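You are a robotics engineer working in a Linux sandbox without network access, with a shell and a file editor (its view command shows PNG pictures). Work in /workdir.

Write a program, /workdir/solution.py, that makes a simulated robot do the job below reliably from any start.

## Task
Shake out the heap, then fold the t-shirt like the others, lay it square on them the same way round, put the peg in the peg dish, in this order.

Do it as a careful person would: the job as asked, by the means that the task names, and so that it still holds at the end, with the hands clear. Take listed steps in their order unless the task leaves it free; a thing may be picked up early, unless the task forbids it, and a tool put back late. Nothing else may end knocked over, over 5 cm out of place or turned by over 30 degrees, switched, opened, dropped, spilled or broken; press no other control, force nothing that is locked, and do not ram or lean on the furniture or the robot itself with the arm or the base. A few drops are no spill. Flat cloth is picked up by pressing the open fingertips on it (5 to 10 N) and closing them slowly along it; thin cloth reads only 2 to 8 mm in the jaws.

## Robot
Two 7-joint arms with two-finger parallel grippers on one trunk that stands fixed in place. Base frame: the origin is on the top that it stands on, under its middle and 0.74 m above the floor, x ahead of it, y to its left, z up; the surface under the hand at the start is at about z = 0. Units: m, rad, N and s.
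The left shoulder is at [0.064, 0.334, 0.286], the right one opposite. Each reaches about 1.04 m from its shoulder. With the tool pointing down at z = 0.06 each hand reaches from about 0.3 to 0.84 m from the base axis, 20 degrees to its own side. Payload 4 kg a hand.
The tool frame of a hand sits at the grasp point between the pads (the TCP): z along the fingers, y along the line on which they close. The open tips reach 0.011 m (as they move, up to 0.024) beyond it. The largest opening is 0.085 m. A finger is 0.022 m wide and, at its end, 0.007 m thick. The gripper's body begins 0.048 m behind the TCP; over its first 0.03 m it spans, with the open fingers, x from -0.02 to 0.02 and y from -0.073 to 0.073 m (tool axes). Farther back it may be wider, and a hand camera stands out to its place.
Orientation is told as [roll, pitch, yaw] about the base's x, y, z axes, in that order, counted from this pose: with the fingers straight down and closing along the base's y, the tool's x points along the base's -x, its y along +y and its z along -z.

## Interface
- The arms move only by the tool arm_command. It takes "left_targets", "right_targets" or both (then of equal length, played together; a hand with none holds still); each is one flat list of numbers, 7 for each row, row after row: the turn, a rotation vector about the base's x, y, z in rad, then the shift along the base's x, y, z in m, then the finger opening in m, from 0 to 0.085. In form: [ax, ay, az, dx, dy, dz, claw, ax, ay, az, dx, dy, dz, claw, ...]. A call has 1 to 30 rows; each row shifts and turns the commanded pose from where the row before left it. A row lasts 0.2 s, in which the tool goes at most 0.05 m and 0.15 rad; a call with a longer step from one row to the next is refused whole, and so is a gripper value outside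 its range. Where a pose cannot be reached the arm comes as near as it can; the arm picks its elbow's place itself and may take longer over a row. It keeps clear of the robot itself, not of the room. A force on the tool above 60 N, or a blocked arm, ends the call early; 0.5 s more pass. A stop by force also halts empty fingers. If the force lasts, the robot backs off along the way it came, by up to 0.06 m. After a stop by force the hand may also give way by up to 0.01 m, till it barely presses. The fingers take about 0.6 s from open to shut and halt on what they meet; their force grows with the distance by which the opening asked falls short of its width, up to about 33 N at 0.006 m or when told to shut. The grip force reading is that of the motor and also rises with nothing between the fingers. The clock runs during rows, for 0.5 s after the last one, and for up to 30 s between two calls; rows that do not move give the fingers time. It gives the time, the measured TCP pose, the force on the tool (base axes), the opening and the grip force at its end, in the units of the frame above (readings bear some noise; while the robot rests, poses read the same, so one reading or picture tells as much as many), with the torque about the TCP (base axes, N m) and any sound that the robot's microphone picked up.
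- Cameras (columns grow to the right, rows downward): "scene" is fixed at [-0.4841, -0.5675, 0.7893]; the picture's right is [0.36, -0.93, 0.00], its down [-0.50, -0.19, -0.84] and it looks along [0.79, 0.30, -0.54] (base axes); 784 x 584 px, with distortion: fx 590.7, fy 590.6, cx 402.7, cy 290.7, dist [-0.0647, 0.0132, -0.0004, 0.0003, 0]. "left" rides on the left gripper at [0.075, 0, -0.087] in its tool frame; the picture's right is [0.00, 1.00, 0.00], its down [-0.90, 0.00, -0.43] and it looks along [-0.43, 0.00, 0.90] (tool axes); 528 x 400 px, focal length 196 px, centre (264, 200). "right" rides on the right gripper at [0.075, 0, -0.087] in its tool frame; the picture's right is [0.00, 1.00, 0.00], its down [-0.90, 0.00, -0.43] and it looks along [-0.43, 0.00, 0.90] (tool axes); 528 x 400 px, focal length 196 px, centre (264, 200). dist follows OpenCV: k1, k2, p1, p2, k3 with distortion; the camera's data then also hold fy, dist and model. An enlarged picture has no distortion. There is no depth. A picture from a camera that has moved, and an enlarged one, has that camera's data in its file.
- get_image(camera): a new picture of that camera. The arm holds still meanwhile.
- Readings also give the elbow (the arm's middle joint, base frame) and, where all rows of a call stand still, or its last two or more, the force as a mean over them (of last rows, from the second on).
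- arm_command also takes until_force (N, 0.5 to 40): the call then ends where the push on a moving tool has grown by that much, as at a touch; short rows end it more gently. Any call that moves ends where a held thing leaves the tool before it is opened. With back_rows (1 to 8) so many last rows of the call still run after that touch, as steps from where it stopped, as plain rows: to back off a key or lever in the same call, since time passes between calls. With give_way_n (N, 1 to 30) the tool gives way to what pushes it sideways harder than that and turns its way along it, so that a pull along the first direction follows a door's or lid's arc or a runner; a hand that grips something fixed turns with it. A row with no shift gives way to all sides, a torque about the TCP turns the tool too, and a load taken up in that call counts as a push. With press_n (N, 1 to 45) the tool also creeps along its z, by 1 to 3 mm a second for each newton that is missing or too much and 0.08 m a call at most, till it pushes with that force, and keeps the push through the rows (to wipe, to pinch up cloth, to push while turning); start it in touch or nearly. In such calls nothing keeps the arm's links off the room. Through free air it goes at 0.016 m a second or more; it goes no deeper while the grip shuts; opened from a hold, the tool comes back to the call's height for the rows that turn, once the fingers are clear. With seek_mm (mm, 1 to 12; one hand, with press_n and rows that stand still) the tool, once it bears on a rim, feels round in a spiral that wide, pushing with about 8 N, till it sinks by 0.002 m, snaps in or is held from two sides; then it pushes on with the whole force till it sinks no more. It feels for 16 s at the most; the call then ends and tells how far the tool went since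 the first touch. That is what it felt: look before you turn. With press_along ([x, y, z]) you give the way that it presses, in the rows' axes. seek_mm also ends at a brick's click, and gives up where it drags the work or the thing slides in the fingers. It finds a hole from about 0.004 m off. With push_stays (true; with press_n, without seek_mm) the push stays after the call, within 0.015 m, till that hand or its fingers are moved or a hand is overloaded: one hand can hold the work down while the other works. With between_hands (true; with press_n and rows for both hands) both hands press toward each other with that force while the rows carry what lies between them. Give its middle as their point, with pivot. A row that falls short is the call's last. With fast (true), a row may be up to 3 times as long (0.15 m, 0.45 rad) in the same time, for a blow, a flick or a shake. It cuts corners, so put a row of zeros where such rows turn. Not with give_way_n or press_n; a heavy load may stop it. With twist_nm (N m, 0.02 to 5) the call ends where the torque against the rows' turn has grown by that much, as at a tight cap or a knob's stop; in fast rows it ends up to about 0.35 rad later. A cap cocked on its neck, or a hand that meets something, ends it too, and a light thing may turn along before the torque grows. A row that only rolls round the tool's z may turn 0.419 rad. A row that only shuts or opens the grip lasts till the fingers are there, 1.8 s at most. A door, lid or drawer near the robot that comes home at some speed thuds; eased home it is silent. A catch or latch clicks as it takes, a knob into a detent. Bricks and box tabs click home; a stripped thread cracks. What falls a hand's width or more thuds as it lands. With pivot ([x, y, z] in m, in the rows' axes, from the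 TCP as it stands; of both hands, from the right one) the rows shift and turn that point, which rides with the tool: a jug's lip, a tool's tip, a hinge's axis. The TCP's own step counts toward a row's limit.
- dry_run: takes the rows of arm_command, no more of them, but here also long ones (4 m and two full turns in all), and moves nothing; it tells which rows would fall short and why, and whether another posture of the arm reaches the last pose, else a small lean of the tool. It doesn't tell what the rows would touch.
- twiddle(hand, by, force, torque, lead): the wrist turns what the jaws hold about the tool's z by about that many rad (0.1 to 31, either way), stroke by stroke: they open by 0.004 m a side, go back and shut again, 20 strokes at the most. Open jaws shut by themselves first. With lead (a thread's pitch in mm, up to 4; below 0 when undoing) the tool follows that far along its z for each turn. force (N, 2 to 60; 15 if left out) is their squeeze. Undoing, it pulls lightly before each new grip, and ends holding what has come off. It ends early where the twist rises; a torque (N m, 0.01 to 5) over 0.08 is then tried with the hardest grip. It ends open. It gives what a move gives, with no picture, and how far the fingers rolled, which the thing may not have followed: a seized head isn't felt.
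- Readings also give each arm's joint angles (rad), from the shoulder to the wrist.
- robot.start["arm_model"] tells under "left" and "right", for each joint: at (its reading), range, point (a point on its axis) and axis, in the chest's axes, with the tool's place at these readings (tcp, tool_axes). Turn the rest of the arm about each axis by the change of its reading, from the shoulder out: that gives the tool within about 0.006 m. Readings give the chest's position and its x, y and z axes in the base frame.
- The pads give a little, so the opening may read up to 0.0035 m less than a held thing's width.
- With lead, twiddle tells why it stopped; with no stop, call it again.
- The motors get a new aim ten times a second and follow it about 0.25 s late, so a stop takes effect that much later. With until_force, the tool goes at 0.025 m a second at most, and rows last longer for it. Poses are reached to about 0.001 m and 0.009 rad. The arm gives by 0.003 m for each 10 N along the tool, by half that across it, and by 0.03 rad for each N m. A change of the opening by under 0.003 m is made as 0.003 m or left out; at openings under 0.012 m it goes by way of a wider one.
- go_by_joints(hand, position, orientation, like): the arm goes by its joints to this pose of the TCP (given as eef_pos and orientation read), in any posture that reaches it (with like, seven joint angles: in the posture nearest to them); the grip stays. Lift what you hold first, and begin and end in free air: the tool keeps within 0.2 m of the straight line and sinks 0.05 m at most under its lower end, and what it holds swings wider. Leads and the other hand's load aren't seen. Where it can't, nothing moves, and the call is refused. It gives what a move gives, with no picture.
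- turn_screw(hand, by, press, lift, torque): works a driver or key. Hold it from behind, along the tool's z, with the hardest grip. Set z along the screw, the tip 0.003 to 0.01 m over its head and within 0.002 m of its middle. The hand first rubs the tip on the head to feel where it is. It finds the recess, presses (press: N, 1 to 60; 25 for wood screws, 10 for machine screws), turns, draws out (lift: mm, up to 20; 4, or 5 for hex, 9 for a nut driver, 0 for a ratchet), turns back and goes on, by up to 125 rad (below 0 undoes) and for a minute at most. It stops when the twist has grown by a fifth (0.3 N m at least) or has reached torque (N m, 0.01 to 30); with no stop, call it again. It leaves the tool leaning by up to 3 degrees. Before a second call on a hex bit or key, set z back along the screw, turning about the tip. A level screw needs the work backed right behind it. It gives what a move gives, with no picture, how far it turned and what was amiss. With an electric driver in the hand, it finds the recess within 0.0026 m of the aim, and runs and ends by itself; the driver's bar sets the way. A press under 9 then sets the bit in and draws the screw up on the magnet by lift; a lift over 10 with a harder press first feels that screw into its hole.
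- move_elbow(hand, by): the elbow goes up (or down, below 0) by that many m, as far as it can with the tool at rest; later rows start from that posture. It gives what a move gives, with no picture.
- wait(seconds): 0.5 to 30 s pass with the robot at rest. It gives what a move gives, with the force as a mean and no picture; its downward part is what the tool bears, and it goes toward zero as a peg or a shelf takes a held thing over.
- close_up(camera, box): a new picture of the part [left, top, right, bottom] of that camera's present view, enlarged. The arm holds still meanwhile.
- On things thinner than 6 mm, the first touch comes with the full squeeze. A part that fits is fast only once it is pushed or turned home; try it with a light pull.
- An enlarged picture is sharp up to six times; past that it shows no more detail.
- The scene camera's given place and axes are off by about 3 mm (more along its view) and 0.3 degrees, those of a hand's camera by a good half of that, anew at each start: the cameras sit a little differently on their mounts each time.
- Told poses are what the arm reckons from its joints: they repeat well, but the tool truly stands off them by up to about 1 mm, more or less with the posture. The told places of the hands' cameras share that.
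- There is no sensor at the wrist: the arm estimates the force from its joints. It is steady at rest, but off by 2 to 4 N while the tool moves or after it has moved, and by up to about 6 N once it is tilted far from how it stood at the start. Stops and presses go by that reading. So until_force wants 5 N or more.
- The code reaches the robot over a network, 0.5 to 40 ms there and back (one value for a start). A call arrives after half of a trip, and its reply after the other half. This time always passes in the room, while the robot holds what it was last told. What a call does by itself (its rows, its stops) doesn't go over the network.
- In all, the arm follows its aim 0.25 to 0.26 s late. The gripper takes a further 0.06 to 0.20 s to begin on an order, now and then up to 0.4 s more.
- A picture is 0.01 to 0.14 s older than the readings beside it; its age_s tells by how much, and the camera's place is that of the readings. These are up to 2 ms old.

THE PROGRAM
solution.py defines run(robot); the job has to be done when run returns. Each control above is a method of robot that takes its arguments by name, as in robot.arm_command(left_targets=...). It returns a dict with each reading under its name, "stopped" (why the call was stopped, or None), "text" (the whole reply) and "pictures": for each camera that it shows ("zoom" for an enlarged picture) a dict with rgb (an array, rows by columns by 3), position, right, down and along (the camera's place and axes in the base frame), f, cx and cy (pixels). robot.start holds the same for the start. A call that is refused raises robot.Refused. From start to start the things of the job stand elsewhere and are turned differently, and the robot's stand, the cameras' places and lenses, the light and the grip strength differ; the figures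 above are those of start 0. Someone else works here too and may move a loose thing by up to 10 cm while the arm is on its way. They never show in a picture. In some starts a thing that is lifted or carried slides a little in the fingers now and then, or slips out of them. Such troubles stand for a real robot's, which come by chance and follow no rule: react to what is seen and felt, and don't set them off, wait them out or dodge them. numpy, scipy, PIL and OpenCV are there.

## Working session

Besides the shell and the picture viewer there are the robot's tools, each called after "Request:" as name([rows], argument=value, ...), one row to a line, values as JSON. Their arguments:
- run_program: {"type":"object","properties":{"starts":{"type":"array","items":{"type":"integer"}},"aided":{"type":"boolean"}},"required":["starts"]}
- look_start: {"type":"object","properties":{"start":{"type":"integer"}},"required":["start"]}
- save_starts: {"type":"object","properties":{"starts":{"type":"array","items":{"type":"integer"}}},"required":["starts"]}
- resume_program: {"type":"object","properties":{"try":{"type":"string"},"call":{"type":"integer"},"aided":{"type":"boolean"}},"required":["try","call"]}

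Start 0 reads:
t: 0.0
left_eef_pos: [0.4591, -0.0232, 0.3823]
left_orientation: [0.001, 0.002, 0.004]
left_wrist_force: [0.0, 0.0, 0.0]
left_ft_torque: [0.0, 0.0, 0.0]
left_grip_width: 0.0852
left_finger_force: 0.0
left_joint angles: [0.74, 0.559, 0.04, 0.855, -0.023, 1.731, 2.431]
left_elbow: [0.2279, 0.1839, 0.6432]
right_eef_pos: [0.4453, -0.5571, 0.2915]
right_orientation: [0.002, 0.002, 0.002]
right_wrist_force: [0.0, 0.0, 0.0]
right_ft_torque: [0.0, 0.0, 0.0]
right_grip_width: 0.0852
right_finger_force: 0.1
right_joint angles: [-0.159, 0.37, 0.548, 1.496, -0.195, 1.333, -2.417]
right_elbow: [0.212, -0.361, 0.677]
chest position: [0.0001, -0.0002, 0.286]
chest axes: [[1.0, 0.0004, 0.0], [-0.0004, 1.0, 0.0], [0.0, 0.0, 1.0]]
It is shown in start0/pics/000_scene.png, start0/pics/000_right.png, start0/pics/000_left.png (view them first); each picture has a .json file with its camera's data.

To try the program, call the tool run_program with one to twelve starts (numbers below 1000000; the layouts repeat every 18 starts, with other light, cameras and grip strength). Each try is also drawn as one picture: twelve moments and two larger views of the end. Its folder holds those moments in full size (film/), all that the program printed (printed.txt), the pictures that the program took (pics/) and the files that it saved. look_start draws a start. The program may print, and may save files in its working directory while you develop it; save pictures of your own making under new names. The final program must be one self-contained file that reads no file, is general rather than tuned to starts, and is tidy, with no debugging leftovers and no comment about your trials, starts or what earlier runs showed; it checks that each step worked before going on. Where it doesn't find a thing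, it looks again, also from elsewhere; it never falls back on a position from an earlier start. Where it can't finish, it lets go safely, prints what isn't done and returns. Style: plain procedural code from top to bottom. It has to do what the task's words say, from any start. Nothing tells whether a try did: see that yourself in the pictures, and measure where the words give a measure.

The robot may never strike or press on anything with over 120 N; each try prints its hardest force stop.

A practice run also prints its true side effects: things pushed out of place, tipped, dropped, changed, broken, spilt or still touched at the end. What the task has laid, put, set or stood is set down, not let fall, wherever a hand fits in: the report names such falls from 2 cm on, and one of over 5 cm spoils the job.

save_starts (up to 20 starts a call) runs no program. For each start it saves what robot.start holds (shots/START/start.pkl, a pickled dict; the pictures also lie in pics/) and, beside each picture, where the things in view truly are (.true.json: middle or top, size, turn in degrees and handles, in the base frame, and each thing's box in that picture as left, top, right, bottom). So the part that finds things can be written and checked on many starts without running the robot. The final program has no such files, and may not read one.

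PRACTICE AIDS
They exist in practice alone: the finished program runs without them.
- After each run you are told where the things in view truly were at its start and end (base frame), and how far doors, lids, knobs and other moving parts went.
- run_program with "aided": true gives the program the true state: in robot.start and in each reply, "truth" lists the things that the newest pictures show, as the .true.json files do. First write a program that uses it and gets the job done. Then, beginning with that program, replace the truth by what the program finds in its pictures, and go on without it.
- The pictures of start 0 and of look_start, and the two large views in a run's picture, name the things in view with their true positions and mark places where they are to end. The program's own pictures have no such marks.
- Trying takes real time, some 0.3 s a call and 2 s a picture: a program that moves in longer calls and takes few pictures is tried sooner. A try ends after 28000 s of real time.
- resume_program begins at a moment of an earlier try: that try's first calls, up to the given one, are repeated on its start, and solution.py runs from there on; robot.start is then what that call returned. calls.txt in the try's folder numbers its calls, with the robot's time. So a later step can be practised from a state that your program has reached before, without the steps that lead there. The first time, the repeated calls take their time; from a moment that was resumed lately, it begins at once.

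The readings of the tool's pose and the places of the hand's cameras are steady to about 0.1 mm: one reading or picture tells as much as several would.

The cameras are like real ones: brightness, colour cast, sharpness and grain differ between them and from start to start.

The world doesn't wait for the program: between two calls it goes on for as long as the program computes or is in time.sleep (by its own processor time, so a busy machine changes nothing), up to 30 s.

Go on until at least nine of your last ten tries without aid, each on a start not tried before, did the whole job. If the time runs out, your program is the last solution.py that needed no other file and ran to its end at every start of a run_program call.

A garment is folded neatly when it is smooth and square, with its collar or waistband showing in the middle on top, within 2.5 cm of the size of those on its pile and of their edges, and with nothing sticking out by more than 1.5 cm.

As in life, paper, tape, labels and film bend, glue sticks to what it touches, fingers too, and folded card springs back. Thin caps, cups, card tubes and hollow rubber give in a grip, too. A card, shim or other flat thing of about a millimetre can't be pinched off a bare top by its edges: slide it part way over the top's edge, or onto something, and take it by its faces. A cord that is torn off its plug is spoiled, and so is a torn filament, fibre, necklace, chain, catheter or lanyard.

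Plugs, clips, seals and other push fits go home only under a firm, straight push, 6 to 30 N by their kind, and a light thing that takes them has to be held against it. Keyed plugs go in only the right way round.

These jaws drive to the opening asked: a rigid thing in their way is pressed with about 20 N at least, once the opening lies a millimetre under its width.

```bash
cd /workdir; ls -laR . | head -50; nproc; free -g; python3 -c "import numpy, scipy, cv2, PIL; print(numpy.__version__, scipy.__version__, cv2.__version__, PIL.__version__)"
```

```text
.:
total 16
drwxr-xr-x  4 agent agent 4096 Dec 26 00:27 .
drwxr-xr-x 22 root  root  4096 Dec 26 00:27 ..
drwxr-xr-x  2 agent agent 4096 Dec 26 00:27 pics
drwxr-xr-x  3 agent agent 4096 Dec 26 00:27 start0

./pics:
total 8
drwxr-xr-x 2 agent agent 4096 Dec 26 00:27 .
drwxr-xr-x 4 agent agent 4096 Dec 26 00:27 ..

./start0:
total 12
drwxr-xr-x 3 agent agent 4096 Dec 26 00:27 .
drwxr-xr-x 4 agent agent 4096 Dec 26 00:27 ..
drwxr-xr-x 2 agent agent 4096 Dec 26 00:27 pics

./start0/pics:
total 1236
drwxr-xr-x 2 agent agent   4096 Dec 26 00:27 .
drwxr-xr-x 3 agent agent   4096 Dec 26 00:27 ..
-rw-r--r-- 1 agent agent    196 Jan  1  1970 000_left.json
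-rw-r--r-- 1 agent agent 253103 Jan  1  1970 000_left.png
-rw-r--r-- 1 agent agent    196 Jan  1  1970 000_right.json
-rw-r--r-- 1 agent agent 279800 Jan  1  1970 000_right.png
-rw-r--r-- 1 agent agent    279 Jan  1  1970 000_scene.json
-rw-r--r-- 1 agent agent 706097 Jan  1  1970 000_scene.png
2
               total        used        free      shared  buff/cache   available
Mem:               3           0           3           0           0           3
Swap:              0           0           0
2.3.5 1.16.1 4.12.0 12.3.0
```

View /workdir/start0/pics/000_scene.png

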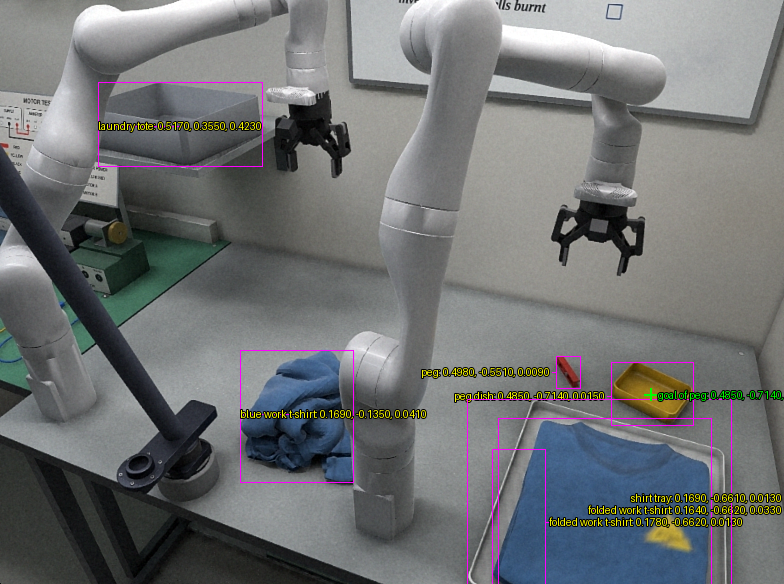

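View /workdir/start0/pics/000_right.png

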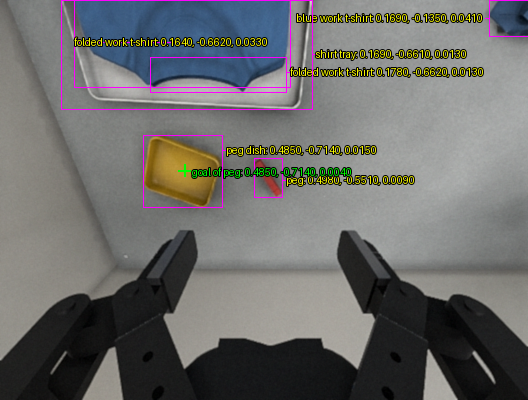

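View /workdir/start0/pics/000_left.png

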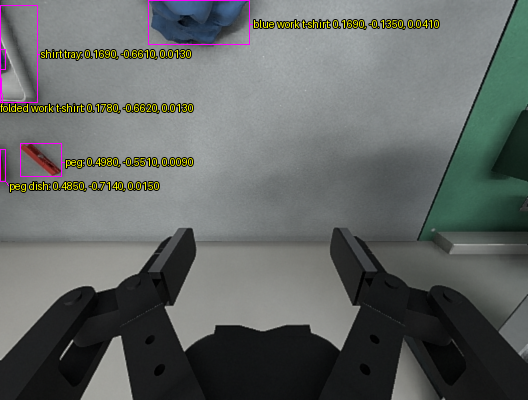

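Request:
save_starts(starts=[0,1,2,3,4,5,6,7,8,9,10,11,12,13,14,15,16,17])

```text
shots/0: start.pkl, pics/000_scene.true.json, pics/000_right.true.json, pics/000_left.true.json
shots/1: start.pkl, pics/000_scene.true.json, pics/000_right.true.json, pics/000_left.true.json
shots/2: start.pkl, pics/000_scene.true.json, pics/000_right.true.json, pics/000_left.true.json
shots/3: start.pkl, pics/000_scene.true.json, pics/000_right.true.json, pics/000_left.true.json
shots/4: start.pkl, pics/000_scene.true.json, pics/000_right.true.json, pics/000_left.true.json
shots/5: start.pkl, pics/000_scene.true.json, pics/000_right.true.json, pics/000_left.true.json
shots/6: start.pkl, pics/000_scene.true.json, pics/000_right.true.json, pics/000_left.true.json
shots/7: start.pkl, pics/000_scene.true.json, pics/000_right.true.json, pics/000_left.true.json
shots/8: start.pkl, pics/000_scene.true.json, pics/000_right.true.json, pics/000_left.true.json
shots/9: start.pkl, pics/000_scene.true.json, pics/000_right.true.json, pics/000_left.true.json
shots/10: start.pkl, pics/000_scene.true.json, pics/000_right.true.json, pics/000_left.true.json
shots/11: start.pkl, pics/000_scene.true.json, pics/000_right.true.json, pics/000_left.true.json
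shots/12: start.pkl, pics/000_scene.true.json, pics/000_right.true.json, pics/000_left.true.json
shots/13: start.pkl, pics/000_scene.true.json, pics/000_right.true.json, pics/000_left.true.json
shots/14: start.pkl, pics/000_scene.true.json, pics/000_right.true.json, pics/000_left.true.json
shots/15: start.pkl, pics/000_scene.true.json, pics/000_right.true.json, pics/000_left.true.json
shots/16: start.pkl, pics/000_scene.true.json, pics/000_right.true.json, pics/000_left.true.json
shots/17: start.pkl, pics/000_scene.true.json, pics/000_right.true.json, pics/000_left.true.json
```

```bash
cd /workdir; cat start0/pics/*.json; ls -R shots | head -40
```

```text
{"position": [0.3836, -0.0232, 0.4699], "right": [-0.0039, 1.0, 0.0009], "down": [0.9033, 0.0032, 0.4289], "along": [0.4289, 0.0025, -0.9033], "f": 195.9, "cx": 264.0, "cy": 200.0, "age_s": 0.034}{"position": [0.3696, -0.5569, 0.3794], "right": [-0.0027, 1.0, 0.0008], "down": [0.9029, 0.0021, 0.4297], "along": [0.4297, 0.0019, -0.9029], "f": 195.9, "cx": 264.0, "cy": 200.0, "age_s": 0.046}{"position": [-0.4841, -0.5675, 0.7893], "right": [0.3586, -0.9335, 0.0], "down": [-0.5018, -0.1928, -0.8432], "along": [0.7871, 0.3024, -0.5376], "f": 590.7, "cx": 402.7, "cy": 290.7, "fy": 590.6, "dist": [-0.0647, 0.0132, -0.0004, 0.0003, 0], "model": "radial", "age_s": 0.124}shots:
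0
1
10
11
12
13
14
15
16
17
2
3
4
5
6
7
8
9

shots/0:
pics
start.pkl

shots/0/pics:
000_left.json
000_left.png
000_left.true.json
000_right.json
000_right.png
000_right.true.json
000_scene.json
000_scene.png
000_scene.true.json

shots/1:
pics
start.pkl

shots/1/pics:
```

```bash
cd /workdir; cat shots/0/pics/000_scene.true.json; echo; python3 -c "
import pickle
d=pickle.load(open('shots/0/start.pkl','rb'))
for k,v in d.items():
    if k=='pictures':
        for c,p in v.items(): print(c,{kk:(vv if kk!='rgb' else vv.shape) for kk,vv in p.items()})
    else: print(k,':',v)
"
mkdir -p v; python3 -c "
from PIL import Image
for g in range(3):
    im=Image.new('RGB',(784*3,584*2))
    for i in range(6):
        im.paste(Image.open(f'shots/{g*6+i}/pics/000_scene.png'),(784*(i%3),584*(i//3)))
    im.resize((1764,876)).save(f'v/m{g}.png')
"
```

```text
{"time_s": 0.0, "things": [{"name": "blue work t-shirt", "centre": [0.169, -0.135, 0.041], "corners": [[0.07, -0.071, 0.008], [0.093, -0.264, 0.009], [0.271, -0.205, 0.009], [0.234, -0.051, 0.06]], "top_z": 0.132, "own_corners": [[0.074, -0.147, 0.009], [0.177, -0.113, 0.001], [0.082, -0.242, 0.008], [0.095, -0.071, 0.001]], "lies_open": 0.12, "neck": [0.275, -0.169, 0.004], "box": [240, 350, 353, 482]}, {"name": "peg", "centre": [0.498, -0.551, 0.009], "size": [0.014, 0.08, 0.018], "yaw": 123.0, "tilt": 0, "foot_top_z": [0.0, 0.018], "box": [556, 356, 580, 388]}, {"name": "peg dish", "top": [0.485, -0.714, 0.004], "size": [0.119, 0.099], "yaw": -112.0}, {"name": "peg dish", "centre": [0.485, -0.714, 0.015], "size": [0.125, 0.105, 0.03], "yaw": -112.0, "tilt": 0, "foot_top_z": [0.0, 0.03], "box": [611, 362, 693, 425]}, {"name": "laundry tote", "centre": [0.517, 0.355, 0.423], "size": [0.31, 0.24, 0.085], "yaw": -95.0, "tilt": 0,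 "foot_top_z": [0.38, 0.465], "box": [98, 82, 262, 166]}, {"name": "folded work t-shirt", "centre": [0.164, -0.662, 0.033], "size": [0.286, 0.372, 0.02], "yaw": -92.0, "tilt": 0, "foot_top_z": [0.024, 0.043], "box": [498, 418, 711, 599]}, {"name": "folded work t-shirt", "centre": [0.178, -0.662, 0.013], "size": [0.286, 0.372, 0.02], "yaw": -93.0, "tilt": 0, "foot_top_z": [0.0, 0.026], "box": [492, 449, 545, 599]}, {"name": "shirt tray", "centre": [0.169, -0.661, 0.013], "size": [0.335, 0.4, 0.026], "yaw": -92.0, "tilt": 0, "foot_top_z": [0.0, 0.026], "box": [467, 399, 731, 599]}]}
stopped : None
text : t: 0.0
left_eef_pos: [0.4591, -0.0232, 0.3823]
left_orientation: [0.001, 0.002, 0.004]
left_wrist_force: [0.0, 0.0, 0.0]
left_ft_torque: [0.0, 0.0, 0.0]
left_grip_width: 0.0852
left_finger_force: 0.0
left_joint angles: [0.74, 0.559, 0.04, 0.855, -0.023, 1.731, 2.431]
left_elbow: [0.2279, 0.1839, 0.6432]
right_eef_pos: [0.4453, -0.5571, 0.2915]
right_orientation: [0.002, 0.002, 0.002]
right_wrist_force: [0.0, 0.0, 0.0]
right_ft_torque: [0.0, 0.0, 0.0]
right_grip_width: 0.0852
right_finger_force: 0.1
right_joint angles: [-0.159, 0.37, 0.548, 1.496, -0.195, 1.333, -2.417]
right_elbow: [0.212, -0.361, 0.677]
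chest position: [0.0001, -0.0002, 0.286]
chest axes: [[1.0, 0.0004, 0.0], [-0.0004, 1.0, 0.0], [0.0, 0.0, 1.0]]
t : 0.0
left_eef_pos : [0.4591, -0.0232, 0.3823]
left_orientation : [0.001, 0.002, 0.004]
left_wrist_force : [0.0, 0.0, 0.0]
left_ft_torque : [0.0, 0.0, 0.0]
left_grip_width : 0.0852
left_finger_force : 0.0
left_joint angles : [0.74, 0.559, 0.04, 0.855, -0.023, 1.731, 2.431]
left_elbow : [0.2279, 0.1839, 0.6432]
right_eef_pos : [0.4453, -0.5571, 0.2915]
right_orientation : [0.002, 0.002, 0.002]
right_wrist_force : [0.0, 0.0, 0.0]
right_ft_torque : [0.0, 0.0, 0.0]
right_grip_width : 0.0852
right_finger_force : 0.1
right_joint angles : [-0.159, 0.37, 0.548, 1.496, -0.195, 1.333, -2.417]
right_elbow : [0.212, -0.361, 0.677]
chest position : [0.0001, -0.0002, 0.286]
chest axes : [[1.0, 0.0004, 0.0], [-0.0004, 1.0, 0.0], [0.0, 0.0, 1.0]]
scene {'position': array([-0.4841, -0.5675,  0.7893]), 'right': array([ 0.3586, -0.9335,  0.    ]), 'down': array([-0.5018, -0.1928, -0.8432]), 'along': array([ 0.7871,  0.3024, -0.5376]), 'f': 590.7, 'cx': 402.7, 'cy': 290.7, 'fy': 590.6, 'dist': array([-0.0647,  0.0132, -0.0004,  0.0003,  0.    ]), 'model': 'radial', 'age_s': 0.124, 'rgb': (584, 784, 3)}
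right {'position': array([ 0.3696, -0.5569,  0.3794]), 'right': array([-2.7e-03,  1.0e+00,  8.0e-04]), 'down': array([0.9029, 0.0021, 0.4297]), 'along': array([ 0.4297,  0.0019, -0.9029]), 'f': 195.9, 'cx': 264.0, 'cy': 200.0, 'age_s': 0.046, 'rgb': (400, 528, 3)}
left {'position': array([ 0.3836, -0.0232,  0.4699]), 'right': array([-3.9e-03,  1.0e+00,  9.0e-04]), 'down': array([0.9033, 0.0032, 0.4289]), 'along': array([ 0.4289,  0.0025, -0.9033]), 'f': 195.9, 'cx': 264.0, 'cy': 200.0, 'age_s': 0.034, 'rgb': (400, 528, 3)}
arm_model : {'left': {'at': [0.74002, 0.55833, 0.04084, 0.85469, -0.02234, 1.73119, 2.43037], 'range': [[-3.05433, 3.05433], [-2.19911, 2.19911], [-3.05433, 3.05433], [0.03491, 2.53073], [-3.05433, 3.05433], [-2.04204, 2.04204], [-3.05433, 3.05433]], 'point': [[0.06, 0.33, -0.1283], [0.0636, 0.334, 0.0], [0.1502, 0.2635, 0.1785], [0.2284, 0.1835, 0.3568], [0.3805, 0.0447, 0.3895], [0.4598, -0.0235, 0.4062], [0.4594, -0.0235, 0.2387]], 'axis': [[0.0, 0.0, -1.0], [0.6743, 0.7385, 0.0], [0.3912, -0.3572, 0.8482], [0.6481, 0.7612, 0.0217], [0.7497, -0.6428, 0.1576], [0.6509, 0.7591, -0.0003], [-0.0019, 0.0012, -1.0]], 'slides': [False, False, False, False, False, False, False], 'tcp': [0.4591, -0.0233, 0.0967], 'tool_axes': [[-1.0, -0.0024, 0.0019], [-0.0023, 1.0, 0.0012], [-0.0019, 0.0012, -1.0]]}, 'right': {'at': [-0.15848, 0.36984, 0.54821, 1.49522, -0.19548, 1.33308, -2.41763], 'range': [[-3.05433, 3.05433], [-2.19911, 2.19911], [-3.05433, 3.05433], [0.03491, 2.53073], [-3.05433, 3.05433], [-2.04204, 2.04204], [-3.05433, 3.05433]], 'point': [[0.06, -0.33, -0.1283], [0.0592, -0.3353, 0.0], [0.1332, -0.3536, 0.1962], [0.2123, -0.3607, 0.3911], [0.368, -0.4898, 0.3405], [0.4453, -0.5578, 0.3154], [0.4452, -0.5574, 0.1479]], 'axis': [[0.0, 0.0, 1.0], [0.1579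, 0.9875, 0.0], [-0.357, 0.0571, -0.9324], [0.6146, 0.766, -0.1884], [-0.7284, 0.6428, 0.2372], [0.6617, 0.7498, 0.0002], [0.0012, -0.0013, 1.0]], 'slides': [False, False, False, False, False, False, False], 'tcp': [0.445, -0.5572, 0.0059], 'tool_axes': [[-1.0, -0.0009, 0.0012], [-0.0009, 1.0, 0.0013], [-0.0012, 0.0013, -1.0]]}}
```

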